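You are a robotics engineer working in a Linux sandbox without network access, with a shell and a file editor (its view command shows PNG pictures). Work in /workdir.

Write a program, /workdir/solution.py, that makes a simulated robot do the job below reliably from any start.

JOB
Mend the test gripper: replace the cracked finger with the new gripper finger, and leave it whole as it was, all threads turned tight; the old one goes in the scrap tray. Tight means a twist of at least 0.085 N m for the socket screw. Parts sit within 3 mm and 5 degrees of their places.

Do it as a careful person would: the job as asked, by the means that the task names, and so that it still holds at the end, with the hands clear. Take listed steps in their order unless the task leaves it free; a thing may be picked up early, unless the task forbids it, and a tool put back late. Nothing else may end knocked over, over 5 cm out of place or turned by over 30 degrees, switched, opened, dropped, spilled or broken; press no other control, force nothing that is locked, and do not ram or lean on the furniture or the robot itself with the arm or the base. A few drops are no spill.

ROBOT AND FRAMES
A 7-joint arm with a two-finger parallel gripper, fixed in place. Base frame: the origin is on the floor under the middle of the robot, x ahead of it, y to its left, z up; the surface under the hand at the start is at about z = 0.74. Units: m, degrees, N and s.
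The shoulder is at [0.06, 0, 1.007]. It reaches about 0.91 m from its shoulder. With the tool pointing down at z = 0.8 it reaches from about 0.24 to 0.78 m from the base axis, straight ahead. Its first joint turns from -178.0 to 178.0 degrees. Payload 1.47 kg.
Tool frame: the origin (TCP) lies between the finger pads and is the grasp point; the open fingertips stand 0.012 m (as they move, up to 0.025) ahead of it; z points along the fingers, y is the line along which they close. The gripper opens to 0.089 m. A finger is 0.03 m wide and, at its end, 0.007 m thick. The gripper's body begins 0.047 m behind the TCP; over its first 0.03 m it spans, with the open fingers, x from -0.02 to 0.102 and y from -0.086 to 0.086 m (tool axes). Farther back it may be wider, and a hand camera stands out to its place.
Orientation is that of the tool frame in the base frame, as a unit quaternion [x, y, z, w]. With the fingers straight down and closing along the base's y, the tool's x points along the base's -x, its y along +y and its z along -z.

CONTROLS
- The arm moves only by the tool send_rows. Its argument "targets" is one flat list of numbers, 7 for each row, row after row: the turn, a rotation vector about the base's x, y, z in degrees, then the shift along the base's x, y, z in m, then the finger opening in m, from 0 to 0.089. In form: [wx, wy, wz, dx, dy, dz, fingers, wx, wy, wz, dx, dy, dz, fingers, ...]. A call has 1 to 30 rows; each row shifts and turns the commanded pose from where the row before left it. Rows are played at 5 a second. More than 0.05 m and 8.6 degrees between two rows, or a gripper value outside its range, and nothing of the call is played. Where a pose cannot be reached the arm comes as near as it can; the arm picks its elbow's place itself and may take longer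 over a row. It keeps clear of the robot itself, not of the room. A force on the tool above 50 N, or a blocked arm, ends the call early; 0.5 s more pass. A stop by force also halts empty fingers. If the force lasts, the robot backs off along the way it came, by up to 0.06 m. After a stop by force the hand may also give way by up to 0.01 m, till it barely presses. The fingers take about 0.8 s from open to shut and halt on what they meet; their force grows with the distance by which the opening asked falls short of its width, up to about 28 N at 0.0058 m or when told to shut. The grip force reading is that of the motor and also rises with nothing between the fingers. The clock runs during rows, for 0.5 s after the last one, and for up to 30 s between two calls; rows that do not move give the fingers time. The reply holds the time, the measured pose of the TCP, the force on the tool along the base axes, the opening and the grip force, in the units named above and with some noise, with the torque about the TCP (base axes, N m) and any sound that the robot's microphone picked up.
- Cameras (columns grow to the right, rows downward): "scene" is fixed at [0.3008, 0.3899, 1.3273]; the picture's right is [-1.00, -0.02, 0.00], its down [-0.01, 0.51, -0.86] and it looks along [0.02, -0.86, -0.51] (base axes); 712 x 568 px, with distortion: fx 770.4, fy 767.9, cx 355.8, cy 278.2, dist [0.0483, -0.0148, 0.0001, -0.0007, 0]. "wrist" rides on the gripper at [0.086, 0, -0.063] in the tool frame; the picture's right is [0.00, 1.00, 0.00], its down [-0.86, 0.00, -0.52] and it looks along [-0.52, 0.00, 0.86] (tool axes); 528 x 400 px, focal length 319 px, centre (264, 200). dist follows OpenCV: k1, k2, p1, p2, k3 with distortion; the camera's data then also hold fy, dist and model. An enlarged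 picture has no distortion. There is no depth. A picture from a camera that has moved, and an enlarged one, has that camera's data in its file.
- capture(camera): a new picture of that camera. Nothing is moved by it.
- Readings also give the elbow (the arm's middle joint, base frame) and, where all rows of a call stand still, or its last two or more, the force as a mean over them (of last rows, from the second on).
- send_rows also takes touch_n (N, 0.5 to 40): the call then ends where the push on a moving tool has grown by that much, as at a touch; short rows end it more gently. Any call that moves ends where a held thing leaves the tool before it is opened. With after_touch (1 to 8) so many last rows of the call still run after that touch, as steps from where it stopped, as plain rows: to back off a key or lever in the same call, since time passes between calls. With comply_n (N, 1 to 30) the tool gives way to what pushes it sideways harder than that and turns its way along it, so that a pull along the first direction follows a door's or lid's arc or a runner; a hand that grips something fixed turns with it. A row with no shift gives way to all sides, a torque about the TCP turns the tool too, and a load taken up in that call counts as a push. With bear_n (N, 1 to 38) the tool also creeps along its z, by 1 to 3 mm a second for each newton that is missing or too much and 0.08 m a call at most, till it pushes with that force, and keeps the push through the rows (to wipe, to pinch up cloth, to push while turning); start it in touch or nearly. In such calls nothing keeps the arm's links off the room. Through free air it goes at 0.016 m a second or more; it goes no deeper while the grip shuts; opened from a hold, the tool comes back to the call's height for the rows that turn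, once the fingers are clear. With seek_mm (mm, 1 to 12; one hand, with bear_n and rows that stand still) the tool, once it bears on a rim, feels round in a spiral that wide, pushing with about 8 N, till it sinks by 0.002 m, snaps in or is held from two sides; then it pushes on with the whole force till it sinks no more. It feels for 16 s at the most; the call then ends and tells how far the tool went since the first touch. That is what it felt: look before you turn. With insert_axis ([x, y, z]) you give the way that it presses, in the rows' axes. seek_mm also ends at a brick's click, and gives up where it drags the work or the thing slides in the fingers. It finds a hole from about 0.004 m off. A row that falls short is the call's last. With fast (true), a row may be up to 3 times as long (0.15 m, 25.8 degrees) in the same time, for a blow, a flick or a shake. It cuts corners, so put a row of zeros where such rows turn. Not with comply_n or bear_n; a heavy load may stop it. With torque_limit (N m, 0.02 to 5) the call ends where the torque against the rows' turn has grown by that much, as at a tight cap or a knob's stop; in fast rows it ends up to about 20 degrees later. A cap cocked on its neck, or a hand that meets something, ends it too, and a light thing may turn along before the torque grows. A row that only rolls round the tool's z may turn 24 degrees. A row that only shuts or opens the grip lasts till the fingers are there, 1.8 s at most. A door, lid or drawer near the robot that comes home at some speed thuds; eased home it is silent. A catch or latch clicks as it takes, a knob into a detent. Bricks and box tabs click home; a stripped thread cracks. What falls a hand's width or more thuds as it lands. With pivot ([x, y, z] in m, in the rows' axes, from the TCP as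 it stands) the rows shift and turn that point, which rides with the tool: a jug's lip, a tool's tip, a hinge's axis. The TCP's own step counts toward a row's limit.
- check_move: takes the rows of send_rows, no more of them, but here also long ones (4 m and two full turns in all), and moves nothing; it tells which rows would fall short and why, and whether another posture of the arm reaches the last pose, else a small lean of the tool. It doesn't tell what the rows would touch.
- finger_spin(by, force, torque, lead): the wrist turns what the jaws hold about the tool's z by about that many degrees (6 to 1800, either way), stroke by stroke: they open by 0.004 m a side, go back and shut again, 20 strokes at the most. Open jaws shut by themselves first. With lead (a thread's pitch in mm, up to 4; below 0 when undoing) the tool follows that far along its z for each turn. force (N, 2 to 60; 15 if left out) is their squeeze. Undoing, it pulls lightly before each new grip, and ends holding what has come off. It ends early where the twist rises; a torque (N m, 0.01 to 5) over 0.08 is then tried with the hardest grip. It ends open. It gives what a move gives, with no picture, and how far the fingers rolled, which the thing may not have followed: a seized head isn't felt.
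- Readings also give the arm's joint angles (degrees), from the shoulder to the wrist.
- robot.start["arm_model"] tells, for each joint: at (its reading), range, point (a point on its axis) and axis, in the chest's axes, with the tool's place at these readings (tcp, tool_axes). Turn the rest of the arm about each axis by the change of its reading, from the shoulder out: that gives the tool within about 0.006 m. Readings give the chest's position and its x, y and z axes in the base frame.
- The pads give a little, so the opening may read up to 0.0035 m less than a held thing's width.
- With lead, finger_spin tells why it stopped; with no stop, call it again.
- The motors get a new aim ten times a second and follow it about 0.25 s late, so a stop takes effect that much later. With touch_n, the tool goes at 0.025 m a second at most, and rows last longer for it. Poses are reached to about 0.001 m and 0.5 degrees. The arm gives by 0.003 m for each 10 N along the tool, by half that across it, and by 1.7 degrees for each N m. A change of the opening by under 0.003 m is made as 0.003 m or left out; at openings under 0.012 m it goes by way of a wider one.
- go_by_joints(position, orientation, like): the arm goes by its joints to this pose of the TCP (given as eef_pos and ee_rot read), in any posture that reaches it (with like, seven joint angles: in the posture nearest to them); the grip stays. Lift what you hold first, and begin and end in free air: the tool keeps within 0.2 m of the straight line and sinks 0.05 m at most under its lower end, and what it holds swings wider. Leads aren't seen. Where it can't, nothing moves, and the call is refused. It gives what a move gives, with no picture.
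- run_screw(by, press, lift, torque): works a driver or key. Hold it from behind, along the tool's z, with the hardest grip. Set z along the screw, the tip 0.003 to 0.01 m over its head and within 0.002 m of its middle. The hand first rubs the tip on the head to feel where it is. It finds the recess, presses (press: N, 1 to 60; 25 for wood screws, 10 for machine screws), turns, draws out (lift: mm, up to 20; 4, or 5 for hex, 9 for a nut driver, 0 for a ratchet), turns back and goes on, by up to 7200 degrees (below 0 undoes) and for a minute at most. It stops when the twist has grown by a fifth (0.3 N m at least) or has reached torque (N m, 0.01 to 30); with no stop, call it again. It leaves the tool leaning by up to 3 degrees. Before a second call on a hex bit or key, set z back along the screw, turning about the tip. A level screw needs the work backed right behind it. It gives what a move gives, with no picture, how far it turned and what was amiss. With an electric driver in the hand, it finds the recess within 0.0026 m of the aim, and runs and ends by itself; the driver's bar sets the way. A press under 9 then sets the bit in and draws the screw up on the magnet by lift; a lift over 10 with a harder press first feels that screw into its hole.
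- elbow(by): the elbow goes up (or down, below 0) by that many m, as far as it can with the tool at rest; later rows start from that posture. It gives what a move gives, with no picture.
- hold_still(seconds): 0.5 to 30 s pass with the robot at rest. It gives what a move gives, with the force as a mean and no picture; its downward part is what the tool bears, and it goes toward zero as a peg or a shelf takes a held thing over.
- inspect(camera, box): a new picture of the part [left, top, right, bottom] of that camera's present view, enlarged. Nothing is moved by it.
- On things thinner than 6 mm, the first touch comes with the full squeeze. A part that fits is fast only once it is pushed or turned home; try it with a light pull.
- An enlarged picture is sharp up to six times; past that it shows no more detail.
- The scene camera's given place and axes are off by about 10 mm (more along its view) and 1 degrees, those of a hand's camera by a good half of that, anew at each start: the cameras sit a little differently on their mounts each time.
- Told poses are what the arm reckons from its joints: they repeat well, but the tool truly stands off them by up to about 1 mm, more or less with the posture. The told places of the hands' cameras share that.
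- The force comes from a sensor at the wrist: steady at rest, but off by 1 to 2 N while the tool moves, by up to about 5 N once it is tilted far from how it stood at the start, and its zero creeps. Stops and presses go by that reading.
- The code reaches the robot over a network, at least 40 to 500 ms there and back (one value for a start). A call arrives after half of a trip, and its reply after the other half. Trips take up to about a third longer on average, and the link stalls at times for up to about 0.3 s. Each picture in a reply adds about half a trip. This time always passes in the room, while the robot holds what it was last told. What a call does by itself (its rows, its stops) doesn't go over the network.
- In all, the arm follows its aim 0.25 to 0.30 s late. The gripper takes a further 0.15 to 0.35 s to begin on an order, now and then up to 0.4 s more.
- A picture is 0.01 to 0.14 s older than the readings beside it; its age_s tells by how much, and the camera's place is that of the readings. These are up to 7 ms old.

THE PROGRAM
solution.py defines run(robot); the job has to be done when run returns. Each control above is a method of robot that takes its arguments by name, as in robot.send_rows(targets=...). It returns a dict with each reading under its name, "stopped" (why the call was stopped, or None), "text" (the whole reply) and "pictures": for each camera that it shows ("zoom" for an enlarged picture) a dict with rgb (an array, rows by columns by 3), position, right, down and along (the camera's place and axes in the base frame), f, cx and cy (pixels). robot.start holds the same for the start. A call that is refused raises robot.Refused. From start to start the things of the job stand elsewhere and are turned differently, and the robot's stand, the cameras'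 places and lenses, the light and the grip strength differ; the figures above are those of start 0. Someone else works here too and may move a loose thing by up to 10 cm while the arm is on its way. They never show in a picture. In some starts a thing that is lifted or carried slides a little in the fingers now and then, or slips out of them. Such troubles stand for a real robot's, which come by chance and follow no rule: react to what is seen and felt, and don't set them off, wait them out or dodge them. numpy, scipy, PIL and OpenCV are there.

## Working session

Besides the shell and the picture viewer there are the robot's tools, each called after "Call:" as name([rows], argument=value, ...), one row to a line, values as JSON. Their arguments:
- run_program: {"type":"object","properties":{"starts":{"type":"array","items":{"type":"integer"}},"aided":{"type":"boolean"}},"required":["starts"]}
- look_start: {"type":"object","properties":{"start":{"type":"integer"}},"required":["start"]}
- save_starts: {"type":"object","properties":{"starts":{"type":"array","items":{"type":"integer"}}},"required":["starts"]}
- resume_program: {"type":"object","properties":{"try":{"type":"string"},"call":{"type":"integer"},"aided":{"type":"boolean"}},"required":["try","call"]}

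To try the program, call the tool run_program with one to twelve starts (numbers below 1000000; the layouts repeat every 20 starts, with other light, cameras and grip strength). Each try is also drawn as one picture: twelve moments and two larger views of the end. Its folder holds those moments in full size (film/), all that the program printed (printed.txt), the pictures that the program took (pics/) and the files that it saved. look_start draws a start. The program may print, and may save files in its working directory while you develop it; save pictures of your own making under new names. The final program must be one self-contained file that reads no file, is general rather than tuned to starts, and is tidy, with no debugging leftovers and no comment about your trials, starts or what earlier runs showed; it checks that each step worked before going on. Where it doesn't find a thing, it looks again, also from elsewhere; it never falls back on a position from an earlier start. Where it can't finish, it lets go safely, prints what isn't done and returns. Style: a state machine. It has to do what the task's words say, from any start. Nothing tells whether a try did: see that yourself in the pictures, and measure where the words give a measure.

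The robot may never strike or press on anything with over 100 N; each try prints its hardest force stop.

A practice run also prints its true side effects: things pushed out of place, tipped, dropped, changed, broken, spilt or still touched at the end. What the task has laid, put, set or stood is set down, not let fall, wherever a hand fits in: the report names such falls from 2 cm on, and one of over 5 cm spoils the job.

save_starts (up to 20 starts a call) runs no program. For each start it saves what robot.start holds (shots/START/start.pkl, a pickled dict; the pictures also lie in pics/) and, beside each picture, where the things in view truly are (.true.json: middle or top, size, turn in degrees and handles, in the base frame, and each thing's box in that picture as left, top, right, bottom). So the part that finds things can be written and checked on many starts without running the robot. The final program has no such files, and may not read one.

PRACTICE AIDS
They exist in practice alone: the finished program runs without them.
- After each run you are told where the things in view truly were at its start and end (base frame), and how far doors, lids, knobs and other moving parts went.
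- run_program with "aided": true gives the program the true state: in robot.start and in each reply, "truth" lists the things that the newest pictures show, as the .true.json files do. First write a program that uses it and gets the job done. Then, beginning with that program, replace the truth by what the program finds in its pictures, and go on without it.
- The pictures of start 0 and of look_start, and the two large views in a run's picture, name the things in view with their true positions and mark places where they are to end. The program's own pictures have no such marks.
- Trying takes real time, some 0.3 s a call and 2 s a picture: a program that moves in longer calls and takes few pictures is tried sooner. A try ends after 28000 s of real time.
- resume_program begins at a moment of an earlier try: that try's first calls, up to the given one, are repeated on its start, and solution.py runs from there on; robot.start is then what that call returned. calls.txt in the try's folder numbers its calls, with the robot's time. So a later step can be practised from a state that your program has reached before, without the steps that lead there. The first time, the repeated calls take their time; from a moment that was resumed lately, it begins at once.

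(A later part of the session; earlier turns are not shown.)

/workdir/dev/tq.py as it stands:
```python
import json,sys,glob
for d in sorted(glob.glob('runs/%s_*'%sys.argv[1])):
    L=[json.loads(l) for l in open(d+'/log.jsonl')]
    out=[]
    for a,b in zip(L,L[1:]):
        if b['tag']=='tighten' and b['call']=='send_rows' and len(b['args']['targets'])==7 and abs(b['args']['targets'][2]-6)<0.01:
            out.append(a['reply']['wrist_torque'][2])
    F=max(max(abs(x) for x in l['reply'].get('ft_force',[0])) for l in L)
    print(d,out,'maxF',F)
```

Call:
run_program(starts=[115,5,65,17,88,130,131,132,133,134,135,136])

```text
start 115: the program ran to its end; ended at 1035 s after 562 calls; force stops 0; side effects: none; picture: runs/039_start115/film.png
truly, at the start (base frame, m): gripper finger middle [0.548, 0.119, 0.75], turned -86.0 degrees; socket screw middle [0.568, 0.336, 0.773], turned -45.0 degrees; socket screw middle [0.549, 0.317, 0.773], turned -45.0 degrees; cracked finger middle [0.531, 0.302, 0.778], turned -45.0 degrees; scrap top [0.4, 0.456, 0.744], turned -45.0 degrees; hex key middle [0.664, 0.152, 0.797], turned -48.0 degrees; tool block middle [0.648, 0.173, 0.756], turned -48.0 degrees
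truly, at the end (base frame, m): gripper finger middle [0.531, 0.302, 0.778], turned -44.0 degrees; socket screw middle [0.568, 0.336, 0.773], turned -166.0 degrees; socket screw middle [0.549, 0.317, 0.773], turned 136.0 degrees; cracked finger middle [0.401, 0.457, 0.754], turned -46.0 degrees; scrap top [0.4, 0.456, 0.744], turned -45.0 degrees; hex key middle [0.663, 0.151, 0.797], turned 131.0 degrees; tool block middle [0.647, 0.172, 0.756], turned -49.0 degrees; scrap tray middle [0.4, 0.456, 0.754], turned -45.0 degrees
tighten: it slipped out of the fingers
fetch_stray: it slipped out of the fingers
done
t 1035.2 calls 562

start 5: the program ran to its end; ended at 862 s after 533 calls; force stops 0; side effects: none; picture: runs/039_start5/film.png
truly, at the start (base frame, m): gripper finger middle [0.475, 0.235, 0.75], turned -126.0 degrees; socket screw middle [0.426, 0.407, 0.773], turned -45.0 degrees; socket screw middle [0.408, 0.388, 0.773], turned -45.0 degrees; cracked finger middle [0.389, 0.373, 0.778], turned -45.0 degrees; scrap top [0.258, 0.527, 0.744], turned -45.0 degrees; hex key middle [0.536, 0.279, 0.797], turned -41.0 degrees; tool block middle [0.517, 0.297, 0.756], turned -41.0 degrees; leaflet middle [0.646, 0.539, 0.873], turned -43.0 degrees
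truly, at the end (base frame, m): gripper finger middle [0.39, 0.373, 0.778], turned -45.0 degrees; socket screw middle [0.426, 0.407, 0.773], turned -117.0 degrees; socket screw middle [0.408, 0.388, 0.773], turned 149.0 degrees; cracked finger middle [0.259, 0.528, 0.754], turned -46.0 degrees; scrap top [0.258, 0.527, 0.744], turned -45.0 degrees; hex key middle [0.535, 0.279, 0.797], turned -42.0 degrees; tool block middle [0.516, 0.296, 0.756], turned -42.0 degrees; scrap tray middle [0.258, 0.527, 0.754], turned -45.0 degrees; leaflet middle [0.646, 0.539, 0.873], turned -43.0 degrees
done
t 861.9 calls 533

start 65: the program ran to its end; ended at 885 s after 562 calls; force stops 0; side effects: none; picture: runs/039_start65/film.png
truly, at the start (base frame, m): gripper finger middle [0.475, 0.235, 0.75], turned -126.0 degrees; socket screw middle [0.426, 0.407, 0.773], turned -45.0 degrees; socket screw middle [0.408, 0.388, 0.773], turned -45.0 degrees; cracked finger middle [0.389, 0.373, 0.778], turned -45.0 degrees; scrap top [0.258, 0.527, 0.744], turned -45.0 degrees; scrap tray middle [0.258, 0.527, 0.754], turned -45.0 degrees; plug-in relay middle [0.117, 0.619, 0.758], turned -45.0 degrees; plug-in relay middle [0.165, 0.667, 0.758], turned -45.0 degrees; hex key middle [0.536, 0.279, 0.797], turned -41.0 degrees; processor card middle [0.229, 0.722, 0.776], turned -45.0 degrees; tool block middle [0.517, 0.297, 0.756], turned -41.0 degrees
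truly, at the end (base frame, m): gripper finger middle [0.389, 0.373, 0.778], turned -45.0 degrees; socket screw middle [0.426, 0.407, 0.773], turned -149.0 degrees; socket screw middle [0.408, 0.388, 0.773], turned 141.0 degrees; cracked finger middle [0.258, 0.529, 0.754], turned -45.0 degrees; scrap top [0.258, 0.527, 0.744], turned -45.0 degrees; hex key middle [0.535, 0.278, 0.797], turned -42.0 degrees; tool block middle [0.517, 0.297, 0.756], turned -42.0 degrees; scrap tray middle [0.258, 0.527, 0.754], turned -45.0 degrees; leaflet middle [0.646, 0.539, 0.873], turned -43.0 degrees
done
t 885.1 calls 562

start 17: the program ran to its end; ended at 794 s after 461 calls; force stops 0; side effects: none; picture: runs/039_start17/film.png
truly, at the start (base frame, m): gripper finger middle [0.38, -0.199, 0.75], turned -119.0 degrees; socket screw middle [0.539, -0.014, 0.773], turned -90.0 degrees; socket screw middle [0.513, -0.014, 0.773], turned -90.0 degrees; cracked finger middle [0.489, -0.011, 0.778], turned -90.0 degrees; scrap top [0.505, 0.19, 0.744], turned -90.0 degrees; hex key middle [0.624, -0.189, 0.797], turned -91.0 degrees; scrap tray middle [0.505, 0.19, 0.754], turned -90.0 degrees; tool block middle [0.626, -0.163, 0.756], turned -91.0 degrees
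truly, at the end (base frame, m): gripper finger middle [0.489, -0.011, 0.778], turned -90.0 degrees; socket screw middle [0.539, -0.014, 0.773], turned 147.0 degrees; socket screw middle [0.513, -0.014, 0.773], turned 90.0 degrees; cracked finger middle [0.506, 0.19, 0.754], turned -89.0 degrees; scrap top [0.505, 0.19, 0.744], turned -90.0 degrees; hex key middle [0.622, -0.188, 0.797], turned -92.0 degrees; scrap tray middle [0.505, 0.19, 0.754], turned -90.0 degrees; tool block middle [0.625, -0.163, 0.756], turned -92.0 degrees; leaflet middle [0.829, -0.002, 0.873], turned -85.0 degrees; plug-in relay middle [0.47, 0.355, 0.758], turned -90.0 degrees
done
t 793.9 calls 461

start 88: the program ran to its end; ended at 795 s after 475 calls; force stops 0; side effects: none; picture: runs/039_start88/film.png
truly, at the start (base frame, m): gripper finger middle [0.373, -0.229, 0.75], turned -35.0 degrees; socket screw middle [0.489, -0.064, 0.773], turned -90.0 degrees; socket screw middle [0.463, -0.064, 0.773], turned -90.0 degrees; cracked finger middle [0.439, -0.061, 0.778], turned -90.0 degrees; scrap top [0.455, 0.14, 0.744], turned -90.0 degrees; scrap tray middle [0.455, 0.14, 0.754], turned -90.0 degrees; hex key middle [0.499, -0.257, 0.797], turned -100.0 degrees; plug-in relay middle [0.42, 0.305, 0.758], turned -90.0 degrees; plug-in relay middle [0.488, 0.305, 0.758], turned -90.0 degrees; processor card middle [0.572, 0.298, 0.776], turned -90.0 degrees; tool block middle [0.505, -0.232, 0.756], turned -100.0 degrees; motor driver middle [0.34, 0.335, 0.753], turned -90.0 degrees; card stand middle [0.575, 0.298, 0.748], turned -90.0 degrees
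truly, at the end (base frame, m): gripper finger middle [0.438, -0.061, 0.778], turned -90.0 degrees; socket screw middle [0.489, -0.064, 0.773], turned 121.0 degrees; socket screw middle [0.463, -0.064, 0.773], turned -179.0 degrees; cracked finger middle [0.457, 0.141, 0.754], turned -90.0 degrees; scrap top [0.455, 0.14, 0.744], turned -90.0 degrees; hex key middle [0.501, -0.258, 0.797], turned -101.0 degrees; tool block middle [0.505, -0.232, 0.756], turned -100.0 degrees; scrap tray middle [0.455, 0.14, 0.754], turned -90.0 degrees; leaflet middle [0.779, -0.094, 0.873], turned -89.0 degrees
done
t 794.7 calls 475

start 130: the program ran to its end; ended at 812 s after 489 calls; force stops 0; side effects: none; picture: runs/039_start130/film.png
truly, at the start (base frame, m): gripper finger middle [0.094, -0.467, 0.75], turned 85.0 degrees; socket screw middle [0.23, -0.462, 0.773], turned -135.0 degrees; socket screw middle [0.211, -0.443, 0.773], turned -135.0 degrees; cracked finger middle [0.196, -0.425, 0.778], turned -135.0 degrees; scrap top [0.35, -0.294, 0.744], turned -135.0 degrees; hex key middle [0.151, -0.605, 0.797], turned -138.0 degrees; tool block middle [0.171, -0.589, 0.756], turned -138.0 degrees; leaflet middle [0.347, -0.665, 0.873], turned -146.0 degrees; scrap tray middle [0.35, -0.294, 0.754], turned -135.0 degrees
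truly, at the end (base frame, m): gripper finger middle [0.196, -0.425, 0.778], turned -135.0 degrees; socket screw middle [0.23, -0.462, 0.773], turned 79.0 degrees; socket screw middle [0.211, -0.443, 0.773], turned 123.0 degrees; cracked finger middle [0.349, -0.294, 0.754], turned -136.0 degrees; scrap top [0.35, -0.294, 0.744], turned -135.0 degrees; hex key middle [0.152, -0.603, 0.797], turned 42.0 degrees; tool block middle [0.17, -0.588, 0.756], turned -139.0 degrees; scrap tray middle [0.35, -0.294, 0.754], turned -135.0 degrees; leaflet middle [0.347, -0.665, 0.873], turned -146.0 degrees
done
t 811.9 calls 489

start 131: the program ran to its end; ended at 775 s after 445 calls; force stops 0; side effects: none; picture: runs/039_start131/film.png
truly, at the start (base frame, m): gripper finger middle [0.167, -0.515, 0.75], turned -1.0 degrees; socket screw middle [0.406, -0.497, 0.773], turned -135.0 degrees; socket screw middle [0.388, -0.479, 0.773], turned -135.0 degrees; cracked finger middle [0.373, -0.46, 0.778], turned -135.0 degrees; scrap top [0.527, -0.329, 0.744], turned -135.0 degrees; hex key middle [0.327, -0.646, 0.797], turned -125.0 degrees
truly, at the end (base frame, m): gripper finger middle [0.373, -0.46, 0.778], turned -135.0 degrees; socket screw middle [0.406, -0.497, 0.773], turned 101.0 degrees; socket screw middle [0.388, -0.479, 0.773], turned 40.0 degrees; cracked finger middle [0.529, -0.329, 0.754], turned -135.0 degrees; scrap top [0.527, -0.329, 0.744], turned -135.0 degrees; tool block middle [0.343, -0.624, 0.756], turned -127.0 degrees; scrap tray middle [0.527, -0.329, 0.754], turned -135.0 degrees; leaflet middle [0.676, -0.658, 0.873], turned -129.0 degrees; plug-in relay middle [0.619, -0.188, 0.758], turned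 -135.0 degrees
done
t 775.0 calls 445

start 132: the program ran to its end; ended at 951 s after 511 calls; force stops 0; side effects: none; picture: runs/039_start132/film.png
truly, at the start (base frame, m): gripper finger middle [0.339, 0.273, 0.75], turned 27.0 degrees; socket screw middle [0.462, 0.371, 0.773], turned -45.0 degrees; socket screw middle [0.443, 0.353, 0.773], turned -45.0 degrees; cracked finger middle [0.425, 0.338, 0.778], turned -45.0 degrees; scrap top [0.293, 0.491, 0.744], turned -45.0 degrees; hex key middle [0.567, 0.189, 0.797], turned -15.0 degrees; tool block middle [0.542, 0.198, 0.756], turned -15.0 degrees
truly, at the end (base frame, m): gripper finger middle [0.425, 0.338, 0.778], turned -45.0 degrees; socket screw middle [0.462, 0.371, 0.773], turned -169.0 degrees; socket screw middle [0.443, 0.353, 0.773], turned -17.0 degrees; cracked finger middle [0.294, 0.493, 0.754], turned -46.0 degrees; scrap top [0.293, 0.491, 0.744], turned -45.0 degrees; hex key middle [0.568, 0.191, 0.797], turned -16.0 degrees; tool block middle [0.542, 0.197, 0.756], turned -15.0 degrees; scrap tray middle [0.293, 0.491, 0.754], turned -45.0 degrees; leaflet middle [0.61, 0.624, 0.873], turned -30.0 degrees; plug-in relay middle [0.152, 0.583, 0.758], turned -45.0 degrees
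done
t 950.5 calls 511

start 133: the program ran to its end; ended at 794 s after 460 calls; force stops 0; side effects: none; picture: runs/039_start133/film.png
truly, at the start (base frame, m): gripper finger middle [0.316, 0.329, 0.75], turned 6.0 degrees; socket screw middle [0.214, 0.489, 0.773], turned 0.0 degrees; socket screw middle [0.214, 0.463, 0.773], turned 0.0 degrees; cracked finger middle [0.212, 0.439, 0.778], turned 0.0 degrees; scrap top [0.01, 0.455, 0.744], turned 0.0 degrees; hex key middle [0.392, 0.576, 0.797], turned 5.0 degrees; tool block middle [0.366, 0.576, 0.756], turned 5.0 degrees
truly, at the end (base frame, m): gripper finger middle [0.212, 0.439, 0.778], turned 0.0 degrees; socket screw middle [0.214, 0.489, 0.773], turned -126.0 degrees; socket screw middle [0.214, 0.463, 0.773], turned -82.0 degrees; cracked finger middle [0.01, 0.453, 0.754], turned 0.0 degrees; scrap top [0.01, 0.455, 0.744], turned 0.0 degrees; hex key middle [0.392, 0.576, 0.797], turned -175.0 degrees; scrap tray middle [0.01, 0.455, 0.754], turned 0.0 degrees; tool block middle [0.366, 0.575, 0.756], turned 4.0 degrees; leaflet middle [0.27, 0.762, 0.873], turned -6.0 degrees; plug-in relay middle [-0.155, 0.42, 0.758], turned 0.0 degrees
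done
t 793.8 calls 460

start 134: the program ran to its end; ended at 846 s after 494 calls; force stops 0; side effects: none; picture: runs/039_start134/film.png
truly, at the start (base frame, m): gripper finger middle [0.529, -0.325, 0.75], turned -38.0 degrees; socket screw middle [0.639, -0.164, 0.773], turned -90.0 degrees; socket screw middle [0.613, -0.164, 0.773], turned -90.0 degrees; cracked finger middle [0.589, -0.161, 0.778], turned -90.0 degrees; scrap top [0.605, 0.04, 0.744], turned -90.0 degrees; motor driver middle [0.49, 0.235, 0.753], turned -90.0 degrees; motor driver middle [0.49, 0.305, 0.755], turned -90.0 degrees; plug-in relay middle [0.57, 0.205, 0.758], turned -90.0 degrees; motor driver middle [0.49, 0.375, 0.753], turned -90.0 degrees; plug-in relay middle [0.638, 0.205, 0.758], turned -90.0 degrees; motor driver middle [0.49, 0.445, 0.755], turned -90.0 degrees; scrap tray middle [0.605, 0.04, 0.754], turned -90.0 degrees; processor card middle [0.722, 0.198, 0.776], turned -90.0 degrees
truly, at the end (base frame, m): gripper finger middle [0.589, -0.161, 0.778], turned -90.0 degrees; socket screw middle [0.639, -0.164, 0.773], turned 138.0 degrees; socket screw middle [0.613, -0.164, 0.773], turned -156.0 degrees; cracked finger middle [0.607, 0.041, 0.754], turned -91.0 degrees; scrap top [0.605, 0.04, 0.744], turned -90.0 degrees; tool block middle [0.659, -0.309, 0.756], turned -68.0 degrees; scrap tray middle [0.605, 0.04, 0.754], turned -90.0 degrees; leaflet middle [0.903, -0.079, 0.873], turned -90.0 degrees
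fit_new: it slipped out of the fingers
done
t 845.7 calls 494

start 135: the program ran to its end; ended at 906 s after 478 calls; force stops 0; side effects: none; picture: runs/039_start135/film.png
truly, at the start (base frame, m): gripper finger middle [0.548, 0.119, 0.75], turned -86.0 degrees; socket screw middle [0.568, 0.336, 0.773], turned -45.0 degrees; socket screw middle [0.549, 0.317, 0.773], turned -45.0 degrees; cracked finger middle [0.531, 0.302, 0.778], turned -45.0 degrees; scrap top [0.4, 0.456, 0.744], turned -45.0 degrees; hex key middle [0.664, 0.152, 0.797], turned -48.0 degrees
truly, at the end (base frame, m): gripper finger middle [0.531, 0.302, 0.778], turned -45.0 degrees; socket screw middle [0.568, 0.336, 0.773], turned -167.0 degrees; socket screw middle [0.549, 0.317, 0.773], turned 131.0 degrees; cracked finger middle [0.399, 0.458, 0.754], turned -45.0 degrees; scrap top [0.4, 0.456, 0.744], turned -45.0 degrees; hex key middle [0.667, 0.153, 0.797], turned -48.0 degrees; tool block middle [0.647, 0.172, 0.756], turned -49.0 degrees; scrap tray middle [0.4, 0.456, 0.754], turned -45.0 degrees
done
t 905.8 calls 478

start 136: the program ran to its end; ended at 846 s after 482 calls; force stops 0; side effects: none; picture: runs/039_start136/film.png
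truly, at the start (base frame, m): gripper finger middle [0.412, -0.358, 0.75], turned 2.0 degrees; socket screw middle [0.489, -0.164, 0.773], turned -90.0 degrees; socket screw middle [0.463, -0.164, 0.773], turned -90.0 degrees; cracked finger middle [0.439, -0.161, 0.778], turned -90.0 degrees; scrap top [0.455, 0.04, 0.744], turned -90.0 degrees; scrap tray middle [0.455, 0.04, 0.754], turned -90.0 degrees; plug-in relay middle [0.42, 0.205, 0.758], turned -90.0 degrees; plug-in relay middle [0.488, 0.205, 0.758], turned -90.0 degrees; processor card middle [0.572, 0.198, 0.776], turned -90.0 degrees; motor driver middle [0.34, 0.235, 0.753], turned -90.0 degrees; card stand middle [0.575, 0.198, 0.748], turned -90.0 degrees; leaflet middle [0.765, -0.061, 0.873], turned -84.0 degrees; motor driver middle [0.34, 0.305, 0.755], turned -90.0 degrees; hex key middle [0.556, -0.352, 0.797], turned -94.0 degrees
truly, at the end (base frame, m): gripper finger middle [0.439, -0.162, 0.778], turned -90.0 degrees; socket screw middle [0.489, -0.164, 0.773], turned 125.0 degrees; socket screw middle [0.463, -0.164, 0.773], turned 173.0 degrees; cracked finger middle [0.457, 0.041, 0.754], turned -90.0 degrees; scrap top [0.455, 0.04, 0.744], turned -90.0 degrees; hex key middle [0.558, -0.352, 0.797], turned 85.0 degrees; scrap tray middle [0.455, 0.04, 0.754], turned -90.0 degrees; tool block middle [0.56, -0.327, 0.756], turned -95.0 degrees; leaflet middle [0.765, -0.061, 0.873], turned -84.0 degrees
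done
t 846.0 calls 482
```

```bash
cd /workdir; export OMP_NUM_THREADS=1; python3 dev/fore.py 039 | head -7; python3 dev/tq.py 039; grep -c UNWIND runs/039_*/notes.txt | tr '\n' ' '; grep -B3 -A28 '!!' runs/039_start115/notes.txt | cut -c1-150 | head -70
```

```text
[-0.167 -0.164 -0.134 -0.096 -0.059]
-0.168 039_start5 173 undo [-0.32, -0.17, 0.54] elb -0.14 wr -0.03 q3 61.4 
-0.166 039_start65 171 undo [-0.33, -0.17, 0.55] elb -0.14 wr -0.03 q3 61.2 
-0.142 039_start17 28 survey [-0.53, -0.14, 0.59] elb -0.12 wr -0.01 q3 -35.6 
-0.132 039_start132 162 undo [-0.34, -0.13, 0.55] elb -0.1 wr -0.03 q3 59.2 
-0.124 039_start88 28 survey [-0.54, -0.12, 0.54] elb -0.09 wr -0.0 q3 -35.1 
-0.107 039_start115 390 fetch_stray [-0.38, -0.11, 0.47] elb -0.06 wr -0.22 q3 25.7 
runs/039_start115 [0.21, 0.24] maxF 7.9
runs/039_start130 [0.27, 0.24] maxF 7.5
runs/039_start131 [0.22, 0.21] maxF 8.0
runs/039_start132 [0.2, 0.3] maxF 10.9
runs/039_start133 [0.23, 0.26] maxF 8.5
runs/039_start134 [0.21, 0.24] maxF 9.1
runs/039_start135 [0.22, 0.24] maxF 9.2
runs/039_start136 [0.21, 0.2] maxF 10.3
runs/039_start17 [0.2, 0.22] maxF 7.8
runs/039_start5 [0.23, 0.23] maxF 7.7
runs/039_start65 [0.22, 0.21] maxF 7.8
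runs/039_start88 [0.21, 0.22] maxF 11.2
runs/039_start115/notes.txt:1 runs/039_start130/notes.txt:3 runs/039_start131/notes.txt:0 runs/039_start132/notes.txt:1 runs/039_start133/notes.txt:0 runs/039_start134/notes.txt:0 runs/039_start135/notes.txt:1 runs/039_start136/notes.txt:0 runs/039_start17/notes.txt:0 runs/039_start5/notes.txt:0 runs/039_start65/notes.txt:1 runs/039_start88/notes.txt:0 [333 t583]    see_standing_key lean [1.4, -2.0] s0.98 q0.99 true tilt None
[340 t593]    take the hex key hold [0.0, -0.0, 92.9] [0.2, 0.0] pitch 2 
[341 t594] TIGHTEN
[342 t599] !! Dropped it slipped out of the fingers q0.99 s0.98
[342 t599] CHECK_THING
[348 t610]    spot the hex key [9.6, -80.8, 6.0] y85 n51
[352 t622]    locate the hex key mid [-31.6, -77.2, 7.2] up [0.01, 1.0, 0.0] y85.0 q0.99
[352 t622]    key_place astray
[352 t622] FETCH_STRAY
[360 t647]    take the hex key hold [-50.3, 0.0, 19.8] [57.3, -0.0] pitch 0 
[365 t657]    lay [-165.5, -35.8, 8.0] y-150
[365 t657] CHECK_THING
[370 t665]    locate the hex key mid [-139.8, -81.0, 7.9] up [0.0, -1.0, -0.01] y-150.1 q0.95
[370 t665]    key_place astray
[370 t665] FETCH_STRAY
[375 t676]    take the hex key hold [28.4, 0.0, 58.3] [-40.9, -0.0] pitch 45 
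[376 t678] !! Dropped it slipped out of the fingers q0.95 s0.20
[376 t678] CHECK_THING
[382 t688]    spot the hex key [-125.1, -110.8, 6.0] y31 n51
[386 t700]    locate the hex key mid [-143.0, -75.0, 7.5] up [0.0, 1.0, -0.0] y29.2 q0.95
[386 t700]    key_place astray
[386 t700] FETCH_STRAY
[394 t721]    take the hex key hold [28.7, -0.0, 57.8] [-40.8, 0.0] pitch 45 
[395 t722] STOW_KEY
[399 t731]    probe -7.9
[402 t736] CHECK_THING
[407 t746]    locate the hex key mid [-47.2, -194.9, 56.0] up [0.04, 0.03, 1.0] y172.8 q0.97
[407 t746]    key_place block
[407 t746] TAKE_KEY
[411 t756]    measure_screws [[0.0, 0.2, 4.3], [-0.1, -0.1, 4.1]]  yaw 45.38
[413 t760]    confirm the key's block [-47.2, -171.3, 0.0] y-94.4 q0.88
[414 t760]    see_standing_key lean [0.4, 3.3] s0.23 q1.00 true tilt None
[423 t772]    take the hex key hold [-0.1, 0.0, 92.5] [-0.1, -0.0] pitch 3 
[424 t774] TIGHTEN
[427 t779]    fit_held [0.3, -0.5, 98.9] was [-0.1, 0.0, 98.8] lean [-0.3, 0.0] q0.97 
[429 t784]    gauge_key [0.3, -0.5, 105.9]
[431 t785]    aim [-13.1, 0.1, 48.3] q0.81
[434 t790]    swing -75 stiff False tip [-0.0, 1.1, -3.6] F[-2.3, 0.5, 3.4]
[435 t792]    swing -40 stiff False tip [0.4, 1.1, -3.8] F[-1.3, 0.9, 3.5]
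[436 t798]    swing -186 stiff False tip [0.4, 0.3, -4.3] F[-1.7, 1.0, 4.1]
[440 t804]    see_standing_key lean [-7.9, -15.2] s0.23 q0.89 true tilt None
[445 t814]    stroke stiff False turned 505 tip [1.1, 1.3, -0.9] F[0.2, 1.9, 2.8] T0.0
[449 t821]    see_standing_key lean [2.4, -15.4] s0.23 q0.99 true tilt None
[454 t834]    stroke stiff False turned 693 tip [0.5, 1.0, -0.4] F[-1.2, 0.6, 2.6] T0.0
[458 t841]    see_standing_key lean [0.1, -0.3] s0.23 q0.96 true tilt None
```

```bash
cd /workdir; grep -B1 -A1 UNWIND runs/039_start130/notes.txt | cut -c1-110; grep -A14 '!!' runs/039_start134/notes.txt | cut -c1-140
```

```text
[29 t43]    find the new finger [-111.0, -119.5, 0.0] y-140.0 q[np.float64(0.78), np.float64(0.96)]
[34 t55] UNWIND
[40 t65] TAKE_KEY
--
[215 t347]    confirm the new finger [-110.2, -120.8, 0.0] y-139.9 q0.95
[217 t350] UNWIND
[226 t366] CHECK_THING
--
[258 t418]    confirm the new finger [-110.6, -120.5, 0.0] y-140.6 q0.91
[260 t420] UNWIND
[267 t434] CHECK_THING
[281 t470] !! Dropped it slipped out of the fingers q0.93 s0.88
[281 t470] CHECK_THING
[286 t479]    spot the new finger [-78.6, -130.4, 9.0] y36 n1
[291 t488]    locate the new finger mid [-83.6, -130.1, 6.4] up [0.01, 0.0, 1.0] y36.6 q0.91
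[291 t488]    new_place bench
[291 t488] CHECK_THING
[295 t502]    locate the front screw mid [-62.3, -119.5, 10.8] up [-0.15, 0.21, 0.97] y31.4 q0.96
[295 t502]    screw_place new finger
[295 t502] CHECK_THING
[299 t510]    locate the rear screw mid [-42.6, -104.6, 10.6] up [-0.09, 0.21, 0.97] y39.5 q0.93
[299 t510]    screw_place new finger
[299 t510] TAKE_NEW
[305 t522]    confirm the new finger [-51.9, -109.4, 0.0] y36.6 q0.87
[311 t531]    take the new finger hold [40.3, -0.0, 32.0] [-0.0, 0.0] pitch 0 
[312 t532] FIT_NEW
```

Call:
run_program(starts=[137,138,139,140,141,142,143,144,145,146,147,148])

```text
start 137: the program ran to its end; ended at 774 s after 487 calls; force stops 0; side effects: none; picture: runs/040_start137/film.png
truly, at the start (base frame, m): gripper finger middle [0.38, -0.199, 0.75], turned -119.0 degrees; socket screw middle [0.539, -0.014, 0.773], turned -90.0 degrees; socket screw middle [0.513, -0.014, 0.773], turned -90.0 degrees; cracked finger middle [0.489, -0.011, 0.778], turned -90.0 degrees; scrap top [0.505, 0.19, 0.744], turned -90.0 degrees; hex key middle [0.624, -0.189, 0.797], turned -91.0 degrees; tool block middle [0.626, -0.163, 0.756], turned -91.0 degrees
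truly, at the end (base frame, m): gripper finger middle [0.489, -0.012, 0.778], turned -89.0 degrees; socket screw middle [0.539, -0.014, 0.773], turned 145.0 degrees; socket screw middle [0.513, -0.014, 0.773], turned 88.0 degrees; cracked finger middle [0.507, 0.191, 0.754], turned -91.0 degrees; scrap top [0.505, 0.19, 0.744], turned -90.0 degrees; hex key middle [0.624, -0.189, 0.797], turned 87.0 degrees; scrap tray middle [0.505, 0.19, 0.754], turned -90.0 degrees; tool block middle [0.625, -0.163, 0.756], turned -92.0 degrees; leaflet middle [0.829, -0.002, 0.873], turned -85.0 degrees
undo: the key did not go into the front screw
done
t 773.8 calls 487

start 138: the program ran to its end; ended at 823 s after 510 calls; force stops 0; side effects: none; picture: runs/040_start138/film.png
truly, at the start (base frame, m): gripper finger middle [0.404, -0.292, 0.75], turned -139.0 degrees; socket screw middle [0.489, -0.164, 0.773], turned -90.0 degrees; socket screw middle [0.463, -0.164, 0.773], turned -90.0 degrees; cracked finger middle [0.439, -0.161, 0.778], turned -90.0 degrees; scrap top [0.455, 0.04, 0.744], turned -90.0 degrees; scrap tray middle [0.455, 0.04, 0.754], turned -90.0 degrees; plug-in relay middle [0.42, 0.205, 0.758], turned -90.0 degrees; plug-in relay middle [0.488, 0.205, 0.758], turned -90.0 degrees; processor card middle [0.572, 0.198, 0.776], turned -90.0 degrees; motor driver middle [0.34, 0.235, 0.753], turned -90.0 degrees; card stand middle [0.575, 0.198, 0.748], turned -90.0 degrees; motor driver middle [0.34, 0.305, 0.755], turned -90.0 degrees; leaflet middle [0.751, -0.103, 0.873], turned -100.0 degrees
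truly, at the end (base frame, m): gripper finger middle [0.439, -0.161, 0.778], turned -90.0 degrees; socket screw middle [0.489, -0.164, 0.773], turned 125.0 degrees; socket screw middle [0.463, -0.164, 0.773], turned -170.0 degrees; cracked finger middle [0.456, 0.042, 0.754], turned -90.0 degrees; scrap top [0.455, 0.04, 0.744], turned -90.0 degrees; hex key middle [0.526, -0.367, 0.797], turned -78.0 degrees; tool block middle [0.52, -0.341, 0.756], turned -78.0 degrees; scrap tray middle [0.455, 0.04, 0.754], turned -90.0 degrees; leaflet middle [0.751, -0.103, 0.873], turned -100.0 degrees
tighten: the key did not go into the rear screw
done
t 823.4 calls 510

start 139: the program ran to its end; ended at 1009 s after 480 calls; force stops 0; side effects: none; picture: runs/040_start139/film.png
truly, at the start (base frame, m): gripper finger middle [0.559, 0.039, 0.75], turned 123.0 degrees; socket screw middle [0.568, 0.194, 0.773], turned -45.0 degrees; socket screw middle [0.549, 0.176, 0.773], turned -45.0 degrees; cracked finger middle [0.531, 0.161, 0.778], turned -45.0 degrees; scrap top [0.4, 0.315, 0.744], turned -45.0 degrees
truly, at the end (base frame, m): gripper finger middle [0.531, 0.161, 0.778], turned -45.0 degrees; socket screw middle [0.568, 0.194, 0.773], turned -179.0 degrees; socket screw middle [0.549, 0.176, 0.773], turned -123.0 degrees; cracked finger middle [0.4, 0.315, 0.754], turned -45.0 degrees; scrap top [0.4, 0.315, 0.744], turned -45.0 degrees; hex key middle [0.755, 0.176, 0.797], turned 152.0 degrees; scrap tray middle [0.4, 0.315, 0.754], turned -45.0 degrees; tool block middle [0.732, 0.189, 0.756], turned -29.0 degrees; leaflet middle [0.774, 0.426, 0.873], turned -41.0 degrees
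done
t 1008.3 calls 480

start 140: the program ran to its end; ended at 846 s after 480 calls; force stops 0; side effects: none; picture: runs/040_start140/film.png
truly, at the start (base frame, m): gripper finger middle [0.125, -0.36, 0.75], turned -2.0 degrees; socket screw middle [0.301, -0.462, 0.773], turned -135.0 degrees; socket screw middle [0.282, -0.443, 0.773], turned -135.0 degrees; cracked finger middle [0.267, -0.425, 0.778], turned -135.0 degrees; scrap top [0.421, -0.293, 0.744], turned -135.0 degrees; hex key middle [0.206, -0.653, 0.797], turned -123.0 degrees; tool block middle [0.222, -0.632, 0.756], turned -123.0 degrees; scrap tray middle [0.421, -0.293, 0.754], turned -135.0 degrees
truly, at the end (base frame, m): gripper finger middle [0.267, -0.425, 0.778], turned -135.0 degrees; socket screw middle [0.301, -0.462, 0.773], turned 88.0 degrees; socket screw middle [0.282, -0.443, 0.773], turned 152.0 degrees; cracked finger middle [0.421, -0.295, 0.754], turned -136.0 degrees; scrap top [0.421, -0.293, 0.744], turned -135.0 degrees; hex key middle [0.206, -0.655, 0.797], turned 56.0 degrees; scrap tray middle [0.421, -0.293, 0.754], turned -135.0 degrees; tool block middle [0.221, -0.631, 0.756], turned -124.0 degrees; leaflet middle [0.552, -0.541, 0.873], turned -131.0 degrees
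done
t 845.9 calls 480

start 141: the program ran to its end; ended at 818 s after 444 calls; force stops 0; side effects: none; picture: runs/040_start141/film.png
truly, at the start (base frame, m): gripper finger middle [0.332, 0.534, 0.75], turned -96.0 degrees; socket screw middle [0.214, 0.639, 0.773], turned 0.0 degrees; socket screw middle [0.214, 0.613, 0.773], turned 0.0 degrees; cracked finger middle [0.212, 0.589, 0.778], turned 0.0 degrees; scrap top [0.01, 0.605, 0.744], turned 0.0 degrees; motor driver middle [-0.185, 0.49, 0.753], turned 0.0 degrees; motor driver middle [-0.255, 0.49, 0.755], turned 0.0 degrees; plug-in relay middle [-0.155, 0.57, 0.758], turned 0.0 degrees; plug-in relay middle [-0.155, 0.638, 0.758], turned 0.0 degrees; scrap tray middle [0.01, 0.605, 0.754], turned 0.0 degrees; processor card middle [-0.148, 0.723, 0.776], turned 0.0 degrees; card stand middle [-0.148, 0.725, 0.748], turned 0.0 degrees
truly, at the end (base frame, m): gripper finger middle [0.212, 0.589, 0.778], turned 1.0 degrees; socket screw middle [0.214, 0.639, 0.773], turned -116.0 degrees; socket screw middle [0.214, 0.613, 0.773], turned -179.0 degrees; cracked finger middle [0.012, 0.606, 0.754], turned 0.0 degrees; scrap top [0.01, 0.605, 0.744], turned 0.0 degrees; hex key middle [0.36, 0.666, 0.797], turned 173.0 degrees; tool block middle [0.334, 0.668, 0.756], turned -7.0 degrees; scrap tray middle [0.01, 0.605, 0.754], turned 0.0 degrees; leaflet middle [0.268, 0.922, 0.873], turned 12.0 degrees; plug-in relay middle [-0.155, 0.57, 0.758], turned 0.0 degrees
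done
t 817.8 calls 444

start 142: the program ran to its end; ended at 947 s after 508 calls; force stops 0; side effects: none; picture: runs/040_start142/film.png
truly, at the start (base frame, m): socket screw middle [0.426, 0.336, 0.773], turned -45.0 degrees; socket screw middle [0.408, 0.317, 0.773], turned -45.0 degrees; cracked finger middle [0.389, 0.302, 0.778], turned -45.0 degrees; scrap top [0.258, 0.456, 0.744], turned -45.0 degrees; motor driver middle [0.039, 0.513, 0.753], turned -45.0 degrees; plug-in relay middle [0.117, 0.548, 0.758], turned -45.0 degrees; motor driver middle [-0.011, 0.562, 0.755], turned -45.0 degrees; scrap tray middle [0.258, 0.456, 0.754], turned -45.0 degrees; plug-in relay middle [0.165, 0.596, 0.758], turned -45.0 degrees; processor card middle [0.229, 0.651, 0.776], turned -45.0 degrees; card stand middle [0.231, 0.653, 0.748], turned -45.0 degrees
truly, at the end (base frame, m): gripper finger middle [0.389, 0.302, 0.778], turned -45.0 degrees; socket screw middle [0.426, 0.336, 0.773], turned 163.0 degrees; socket screw middle [0.408, 0.317, 0.773], turned 2.0 degrees; cracked finger middle [0.259, 0.456, 0.754], turned -45.0 degrees; scrap top [0.258, 0.456, 0.744], turned -45.0 degrees; hex key middle [0.573, 0.229, 0.797], turned -15.0 degrees; tool block middle [0.547, 0.235, 0.756], turned -15.0 degrees; scrap tray middle [0.258, 0.456, 0.754], turned -45.0 degrees; leaflet middle [0.618, 0.587, 0.873], turned -44.0 degrees
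turn_new: the new finger was not where it had been
done
t 947.2 calls 508

start 143: the program ran to its end; ended at 980 s after 568 calls; force stops 0; side effects: none; picture: runs/040_start143/film.png
truly, at the start (base frame, m): gripper finger middle [0.458, 0.197, 0.75], turned 26.0 degrees; socket screw middle [0.497, 0.407, 0.773], turned -45.0 degrees; socket screw middle [0.479, 0.388, 0.773], turned -45.0 degrees; cracked finger middle [0.46, 0.373, 0.778], turned -45.0 degrees; scrap top [0.329, 0.527, 0.744], turned -45.0 degrees; scrap tray middle [0.329, 0.527, 0.754], turned -45.0 degrees; plug-in relay middle [0.187, 0.619, 0.758], turned -45.0 degrees; plug-in relay middle [0.235, 0.667, 0.758], turned -45.0 degrees; motor driver middle [0.11, 0.583, 0.753], turned -45.0 degrees; processor card middle [0.3, 0.722, 0.776], turned -45.0 degrees; card stand middle [0.302, 0.723, 0.748], turned -45.0 degrees; hex key middle [0.648, 0.274, 0.797], turned -34.0 degrees; leaflet middle [0.61, 0.662, 0.873], turned -42.0 degrees; tool block middle [0.628, 0.29, 0.756], turned -34.0 degrees
truly, at the end (base frame, m): gripper finger middle [0.46, 0.373, 0.778], turned -45.0 degrees; socket screw middle [0.497, 0.407, 0.773], turned -150.0 degrees; socket screw middle [0.479, 0.388, 0.773], turned -3.0 degrees; cracked finger middle [0.33, 0.528, 0.754], turned -45.0 degrees; scrap top [0.329, 0.527, 0.744], turned -45.0 degrees; hex key middle [0.648, 0.274, 0.797], turned 146.0 degrees; tool block middle [0.628, 0.29, 0.756], turned -33.0 degrees; scrap tray middle [0.329, 0.527, 0.754], turned -45.0 degrees; leaflet middle [0.61, 0.662, 0.873], turned -42.0 degrees
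undo: it slipped out of the fingers
stow_key: the key did not go into its block
done
t 979.9 calls 568

start 144: the program ran to its end; ended at 1770 s after 709 calls; force stops 0; side effects: gr block was pushed out of place; picture: runs/040_start144/film.png
truly, at the start (base frame, m): gripper finger middle [0.171, -0.567, 0.75], turned 162.0 degrees; socket screw middle [0.336, -0.497, 0.773], turned -135.0 degrees; socket screw middle [0.317, -0.479, 0.773], turned -135.0 degrees; cracked finger middle [0.302, -0.46, 0.778], turned -135.0 degrees; scrap top [0.456, -0.329, 0.744], turned -135.0 degrees; scrap tray middle [0.456, -0.329, 0.754], turned -135.0 degrees; plug-in relay middle [0.548, -0.187, 0.758], turned -135.0 degrees; plug-in relay middle [0.596, -0.235, 0.758], turned -135.0 degrees; motor driver middle [0.513, -0.11, 0.753], turned -135.0 degrees; processor card middle [0.651, -0.3, 0.776], turned -135.0 degrees
truly, at the end (base frame, m): gripper finger middle [0.302, -0.46, 0.778], turned -135.0 degrees; socket screw middle [0.336, -0.497, 0.778], turned -73.0 degrees; socket screw middle [0.317, -0.479, 0.778], turned -39.0 degrees; cracked finger middle [0.442, -0.357, 0.755], turned -47.0 degrees; scrap top [0.455, -0.331, 0.744], turned -134.0 degrees; scrap tray middle [0.455, -0.331, 0.754], turned -134.0 degrees; hex key middle [0.201, -0.763, 0.791], turned -165.0 degrees; tool block middle [0.27, -0.777, 0.756], turned -114.0 degrees; plug-in relay middle [0.548, -0.187, 0.758], turned -135.0 degrees
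scrap_old: it slipped out of the fingers
tighten: it slipped out of the fingers
fetch_stray: it slipped out of the fingers
tighten: it slipped out of the fingers
check_thing: the hex key is not where it seemed to be
check_thing: the hex key is not where it seemed to be
fetch_stray: it slipped out of the fingers
check_thing: the hex key is not where it seemed to be
fetch_stray: the fingers met something on their way to the hex key
fetch_stray: the fingers met something on their way to the hex key
fetch_stray: the fingers met something on their way to the hex key
fetch_stray: the fingers met something on their way to the hex key
fetch_stray: the fingers met something on their way to the hex key
check_thing: the hex key is not where it seemed to be
fetch_stray: the hand could not get at the hex key
fetch_stray: the hand could not get at the hex key
fetch_stray: the hand could not get at the hex key
fetch_stray: the hand could not get at the hex key
fetch_stray: the hand could not get at the hex key
fetch_stray: the hand could not get at the hex key
fetch_stray: the hand could not get at the hex key
fetch_stray: the hand could not get at the hex key
fetch_stray: the hand could not get at the hex key
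fetch_stray: the hand could not get at the hex key
not done: the front screw is not tight in the new finger
not done: the rear screw is not tight in the new finger
not done: the hex key is not back in its block
t 1770.1 calls 709

start 145: the program ran to its end; ended at 1071 s after 585 calls; force stops 0; side effects: none; picture: runs/040_start145/film.png
truly, at the start (base frame, m): gripper finger middle [0.475, 0.235, 0.75], turned -126.0 degrees; socket screw middle [0.426, 0.407, 0.773], turned -45.0 degrees; socket screw middle [0.408, 0.388, 0.773], turned -45.0 degrees; cracked finger middle [0.389, 0.373, 0.778], turned -45.0 degrees; scrap top [0.258, 0.527, 0.744], turned -45.0 degrees; scrap tray middle [0.258, 0.527, 0.754], turned -45.0 degrees; motor driver middle [0.039, 0.583, 0.753], turned -45.0 degrees; plug-in relay middle [0.117, 0.619, 0.758], turned -45.0 degrees; plug-in relay middle [0.165, 0.667, 0.758], turned -45.0 degrees
truly, at the end (base frame, m): gripper finger middle [0.39, 0.373, 0.778], turned -45.0 degrees; socket screw middle [0.426, 0.407, 0.773], turned -5.0 degrees; socket screw middle [0.408, 0.388, 0.773], turned 151.0 degrees; cracked finger middle [0.259, 0.529, 0.754], turned -45.0 degrees; scrap top [0.258, 0.527, 0.744], turned -45.0 degrees; hex key middle [0.537, 0.278, 0.797], turned -42.0 degrees; tool block middle [0.517, 0.297, 0.756], turned -42.0 degrees; scrap tray middle [0.258, 0.527, 0.754], turned -45.0 degrees; leaflet middle [0.646, 0.539, 0.873], turned -43.0 degrees; plug-in relay middle [0.117, 0.619, 0.758], turned -45.0 degrees
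undo: the key did not go into the rear screw
done
t 1071.2 calls 585

start 146: the program ran to its end; ended at 884 s after 520 calls; force stops 0; side effects: none; picture: runs/040_start146/film.png
truly, at the start (base frame, m): gripper finger middle [0.474, 0.246, 0.75], turned -57.0 degrees; socket screw middle [0.462, 0.442, 0.773], turned -45.0 degrees; socket screw middle [0.443, 0.424, 0.773], turned -45.0 degrees; cracked finger middle [0.425, 0.408, 0.778], turned -45.0 degrees; scrap top [0.293, 0.562, 0.744], turned -45.0 degrees; hex key middle [0.577, 0.338, 0.797], turned -48.0 degrees; tool block middle [0.561, 0.358, 0.756], turned -48.0 degrees
truly, at the end (base frame, m): gripper finger middle [0.424, 0.408, 0.778], turned -45.0 degrees; socket screw middle [0.462, 0.442, 0.773], turned 148.0 degrees; socket screw middle [0.443, 0.424, 0.773], turned 151.0 degrees; cracked finger middle [0.294, 0.563, 0.754], turned -45.0 degrees; scrap top [0.293, 0.562, 0.744], turned -45.0 degrees; hex key middle [0.579, 0.337, 0.797], turned 132.0 degrees; tool block middle [0.561, 0.358, 0.756], turned -48.0 degrees; scrap tray middle [0.293, 0.562, 0.754], turned -45.0 degrees; leaflet middle [0.616, 0.619, 0.873], turned -46.0 degrees
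done
t 884.0 calls 520

start 147: the program ran to its end; ended at 846 s after 479 calls; force stops 0; side effects: none; picture: runs/040_start147/film.png
truly, at the start (base frame, m): gripper finger middle [0.118, -0.479, 0.75], turned -153.0 degrees; socket screw middle [0.3, -0.462, 0.773], turned -135.0 degrees; socket screw middle [0.282, -0.443, 0.773], turned -135.0 degrees; cracked finger middle [0.267, -0.425, 0.778], turned -135.0 degrees; scrap top [0.421, -0.294, 0.744], turned -135.0 degrees; scrap tray middle [0.421, -0.294, 0.754], turned -135.0 degrees; processor card middle [0.615, -0.265, 0.776], turned -135.0 degrees; plug-in relay middle [0.561, -0.2, 0.758], turned -135.0 degrees; plug-in relay middle [0.513, -0.152, 0.758], turned -135.0 degrees; card stand middle [0.617, -0.267, 0.748], turned -135.0 degrees; leaflet middle [0.575, -0.56, 0.873], turned -143.0 degrees; motor driver middle [0.477, -0.074, 0.753], turned -135.0 degrees; motor driver middle [0.527, -0.025, 0.755], turned -135.0 degrees
truly, at the end (base frame, m): gripper finger middle [0.266, -0.425, 0.778], turned -134.0 degrees; socket screw middle [0.3, -0.462, 0.773], turned 84.0 degrees; socket screw middle [0.282, -0.443, 0.773], turned 147.0 degrees; cracked finger middle [0.422, -0.295, 0.754], turned -135.0 degrees; scrap top [0.421, -0.294, 0.744], turned -135.0 degrees; hex key middle [0.225, -0.644, 0.797], turned 63.0 degrees; tool block middle [0.238, -0.622, 0.756], turned -117.0 degrees; scrap tray middle [0.421, -0.294, 0.754], turned -135.0 degrees; leaflet middle [0.575, -0.56, 0.873], turned -143.0 degrees
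done
t 845.8 calls 479

start 148: the program ran to its end; ended at 860 s after 489 calls; force stops 0; side effects: none; picture: runs/040_start148/film.png
truly, at the start (base frame, m): gripper finger middle [0.373, -0.229, 0.75], turned -35.0 degrees; socket screw middle [0.489, -0.064, 0.773], turned -90.0 degrees; socket screw middle [0.463, -0.064, 0.773], turned -90.0 degrees; cracked finger middle [0.439, -0.061, 0.778], turned -90.0 degrees; scrap top [0.455, 0.14, 0.744], turned -90.0 degrees; scrap tray middle [0.455, 0.14, 0.754], turned -90.0 degrees; hex key middle [0.499, -0.257, 0.797], turned -100.0 degrees; leaflet middle [0.779, -0.094, 0.873], turned -89.0 degrees; processor card middle [0.572, 0.298, 0.776], turned -90.0 degrees; tool block middle [0.505, -0.232, 0.756], turned -100.0 degrees; plug-in relay middle [0.488, 0.305, 0.758], turned -90.0 degrees; card stand middle [0.575, 0.298, 0.748], turned -90.0 degrees; plug-in relay middle [0.42, 0.305, 0.758], turned -90.0 degrees
truly, at the end (base frame, m): gripper finger middle [0.439, -0.061, 0.778], turned -90.0 degrees; socket screw middle [0.489, -0.064, 0.773], turned 151.0 degrees; socket screw middle [0.463, -0.064, 0.773], turned 178.0 degrees; cracked finger middle [0.456, 0.141, 0.754], turned -90.0 degrees; scrap top [0.455, 0.14, 0.744], turned -90.0 degrees; hex key middle [0.498, -0.257, 0.797], turned -100.0 degrees; tool block middle [0.505, -0.232, 0.756], turned -100.0 degrees; scrap tray middle [0.455, 0.14, 0.754], turned -90.0 degrees; leaflet middle [0.779, -0.094, 0.873], turned -89.0 degrees
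done
t 860.0 calls 489
```

```bash
cd /workdir; awk '/TIGHTEN/{f=1} f' runs/040_start144/notes.txt | grep -v "CHECK_THING\|FETCH_STRAY\|key_place\|search" | uniq | cut -c1-135 | head -75
```

```text
[367 t638] TIGHTEN
[368 t641] !! Dropped it slipped out of the fingers q0.97 s0.76
[373 t650]    spot the hex key [-17.3, -138.0, 6.0] y170 n51
[377 t661]    locate the hex key mid [-10.5, -97.5, 7.8] up [-0.0, -1.0, -0.01] y170.0 q0.87
[382 t699]    take the hex key hold [-50.5, 0.0, 19.6] [57.3, -0.0] pitch 0 
[387 t710]    lay [-101.0, -110.0, 8.0] y-90
[392 t718]    locate the hex key mid [-47.4, -109.7, 7.3] up [0.0, -1.0, 0.01] y-90.1 q0.97
[397 t730]    take the hex key hold [34.0, -0.0, 50.8] [-46.7, 0.0] pitch 35 
[398 t731] !! Dropped it slipped out of the fingers q0.97 s0.25
[404 t744]    spot the hex key [-7.3, -109.1, 6.0] y90 n51
[410 t757]    locate the hex key mid [-49.2, -108.6, 6.8] up [-0.0, 1.0, 0.01] y89.6 q0.99
[416 t774]    take the hex key hold [33.6, 0.0, 51.1] [-46.7, -0.0] pitch 35 
[417 t776] STOW_KEY
[423 t794]    probe -8.9
[432 t813]    locate the hex key mid [143.3, -158.5, 53.6] up [0.0, -0.01, 1.0] y164.6 q0.99
[432 t813] TAKE_KEY
[436 t822]    measure_screws [[0.2, -0.0, 3.9], [0.1, -0.1, 4.1]]  yaw -44.49
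[438 t828]    confirm the key's block [146.4, -138.4, 0.0] y-91.0 q0.89
[439 t828]    see_standing_key lean [1.4, 3.6] s0.12 q0.71 true tilt None
[444 t835]    take the hex key hold [-16.5, -0.0, 91.7] [10.0, 0.0] pitch 13 
[445 t837] TIGHTEN
[446 t842] !! Dropped it slipped out of the fingers q0.71 s0.12
[451 t852]    spot the hex key [67.4, -102.8, 14.0] y160 n93
[455 t864] !! Trouble the hex key is not where it seemed to be q0.48 s0.23
[459 t895]    spot the hex key [79.1, -114.7, 6.0] y134 n51
[464 t912]    locate the hex key mid [105.5, -83.5, 5.6] up [-0.0, -1.0, 0.04] y136.8 q0.90
[471 t956]    take the hex key hold [-23.6, 51.0, 20.9] [0.0, -57.3] pitch 0 
[477 t970]    lay [14.5, -184.2, 8.0] y-30
[483 t980]    locate the hex key mid [19.7, -175.8, 10.3] up [0.07, -0.99, -0.08] y-28.5 q0.86
[493 t1009]    take the hex key hold [31.3, -0.0, 54.3] [-43.4, 0.0] pitch 45 
[494 t1011] STOW_KEY
[499 t1027]    probe -9.2
[508 t1046] !! Trouble the hex key is not where it seemed to be q0.20 s0.25
[512 t1064]    spot the hex key [36.3, -179.9, 6.0] y-168 n51
[518 t1079]    locate the hex key mid [25.9, -139.6, 6.7] up [0.0, -1.0, -0.01] y-166.4 q0.98
[523 t1117]    take the hex key hold [-50.0, -0.0, 19.0] [57.3, 0.0] pitch 0 
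[525 t1120] !! Dropped it slipped out of the fingers q0.98 s0.22
[530 t1130]    spot the hex key [39.6, -170.9, 6.0] y-156 n51
[535 t1143]    locate the hex key mid [23.0, -132.9, 7.6] up [0.0, -1.0, -0.01] y-156.7 q0.99
[540 t1182]    take the hex key hold [-49.8, -0.0, 19.1] [57.3, 0.0] pitch 0 
[545 t1192]    lay [-34.2, -165.5, 8.0] y-60
[550 t1200]    locate the hex key mid [10.6, -138.6, 7.1] up [0.0, -1.0, 0.0] y-60.5 q0.98
[556 t1212]    take the hex key hold [33.8, 0.0, 51.3] [-46.7, -0.0] pitch 35 
[557 t1213] STOW_KEY
[564 t1232]    probe -10.3
[573 t1251] !! Trouble the hex key is not where it seemed to be q0.07 s0.26
[577 t1269]    spot the hex key [96.9, -250.0, 6.0] y48 n51
[582 t1281]    locate the hex key mid [123.1, -270.7, 26.8] up [0.02, -0.88, -0.47] y48.2 q0.95
[589 t1328] !! Trouble the fingers met something on their way to the hex key q0.95 s0.67
[595 t1342]    locate the hex key mid [123.6, -271.2, 25.4] up [0.02, -0.9, -0.44] y48.2 q0.93
[605 t1391] !! Trouble the fingers met something on their way to the hex key q0.93 s0.67
[611 t1406]    locate the hex key mid [123.6, -271.9, 24.9] up [0.02, -0.91, -0.41] y47.7 q0.95
[621 t1449] !! Trouble the fingers met something on their way to the hex key q0.95 s0.67
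[626 t1457]    locate the hex key mid [115.2, -286.3, 11.2] up [-0.03, -0.99, -0.11] y39.4 q0.90
[632 t1501] !! Trouble the fingers met something on their way to the hex key q0.90 s0.67
[638 t1514]    locate the hex key mid [114.9, -286.4, 9.8] up [-0.01, -1.0, -0.07] y39.5 q0.89
[645 t1560] !! Trouble the fingers met something on their way to the hex key q0.89 s0.67
[651 t1574]    locate the hex key mid [115.2, -286.4, 7.1] up [0.01, -1.0, -0.03] y39.6 q0.92
[651 t1574] UNWIND
[664 t1633]    take the hex key hold [-81.9, 0.0, 47.2] [54.5, -0.0] pitch 20 
[669 t1643]    lay [14.5, -274.2, 8.0] y-30
[674 t1652]    locate the hex key mid [40.6, -229.4, 7.3] up [0.0, -1.0, 0.0] y-29.7 q0.91
[680 t1662]    take the hex key hold [28.8, 0.0, 59.1] [-40.3, -0.0] pitch 45 
[681 t1664] STOW_KEY
[690 t1683]    probe -9.2
[698 t1698] !! Trouble the hex key is not where it seemed to be q0.11 s0.67
[702 t1719]    spot the hex key [104.8, -286.6, 6.0] y152 n51
[707 t1734]    locate the hex key mid [103.2, -284.7, 49.4] up [0.0, 0.0, -1.0] y149.2 q0.94
[707 t1734] !! Trouble the hand could not get at the hex key q0.94 s0.63
[707 t1734] CLEAR_HAND
```

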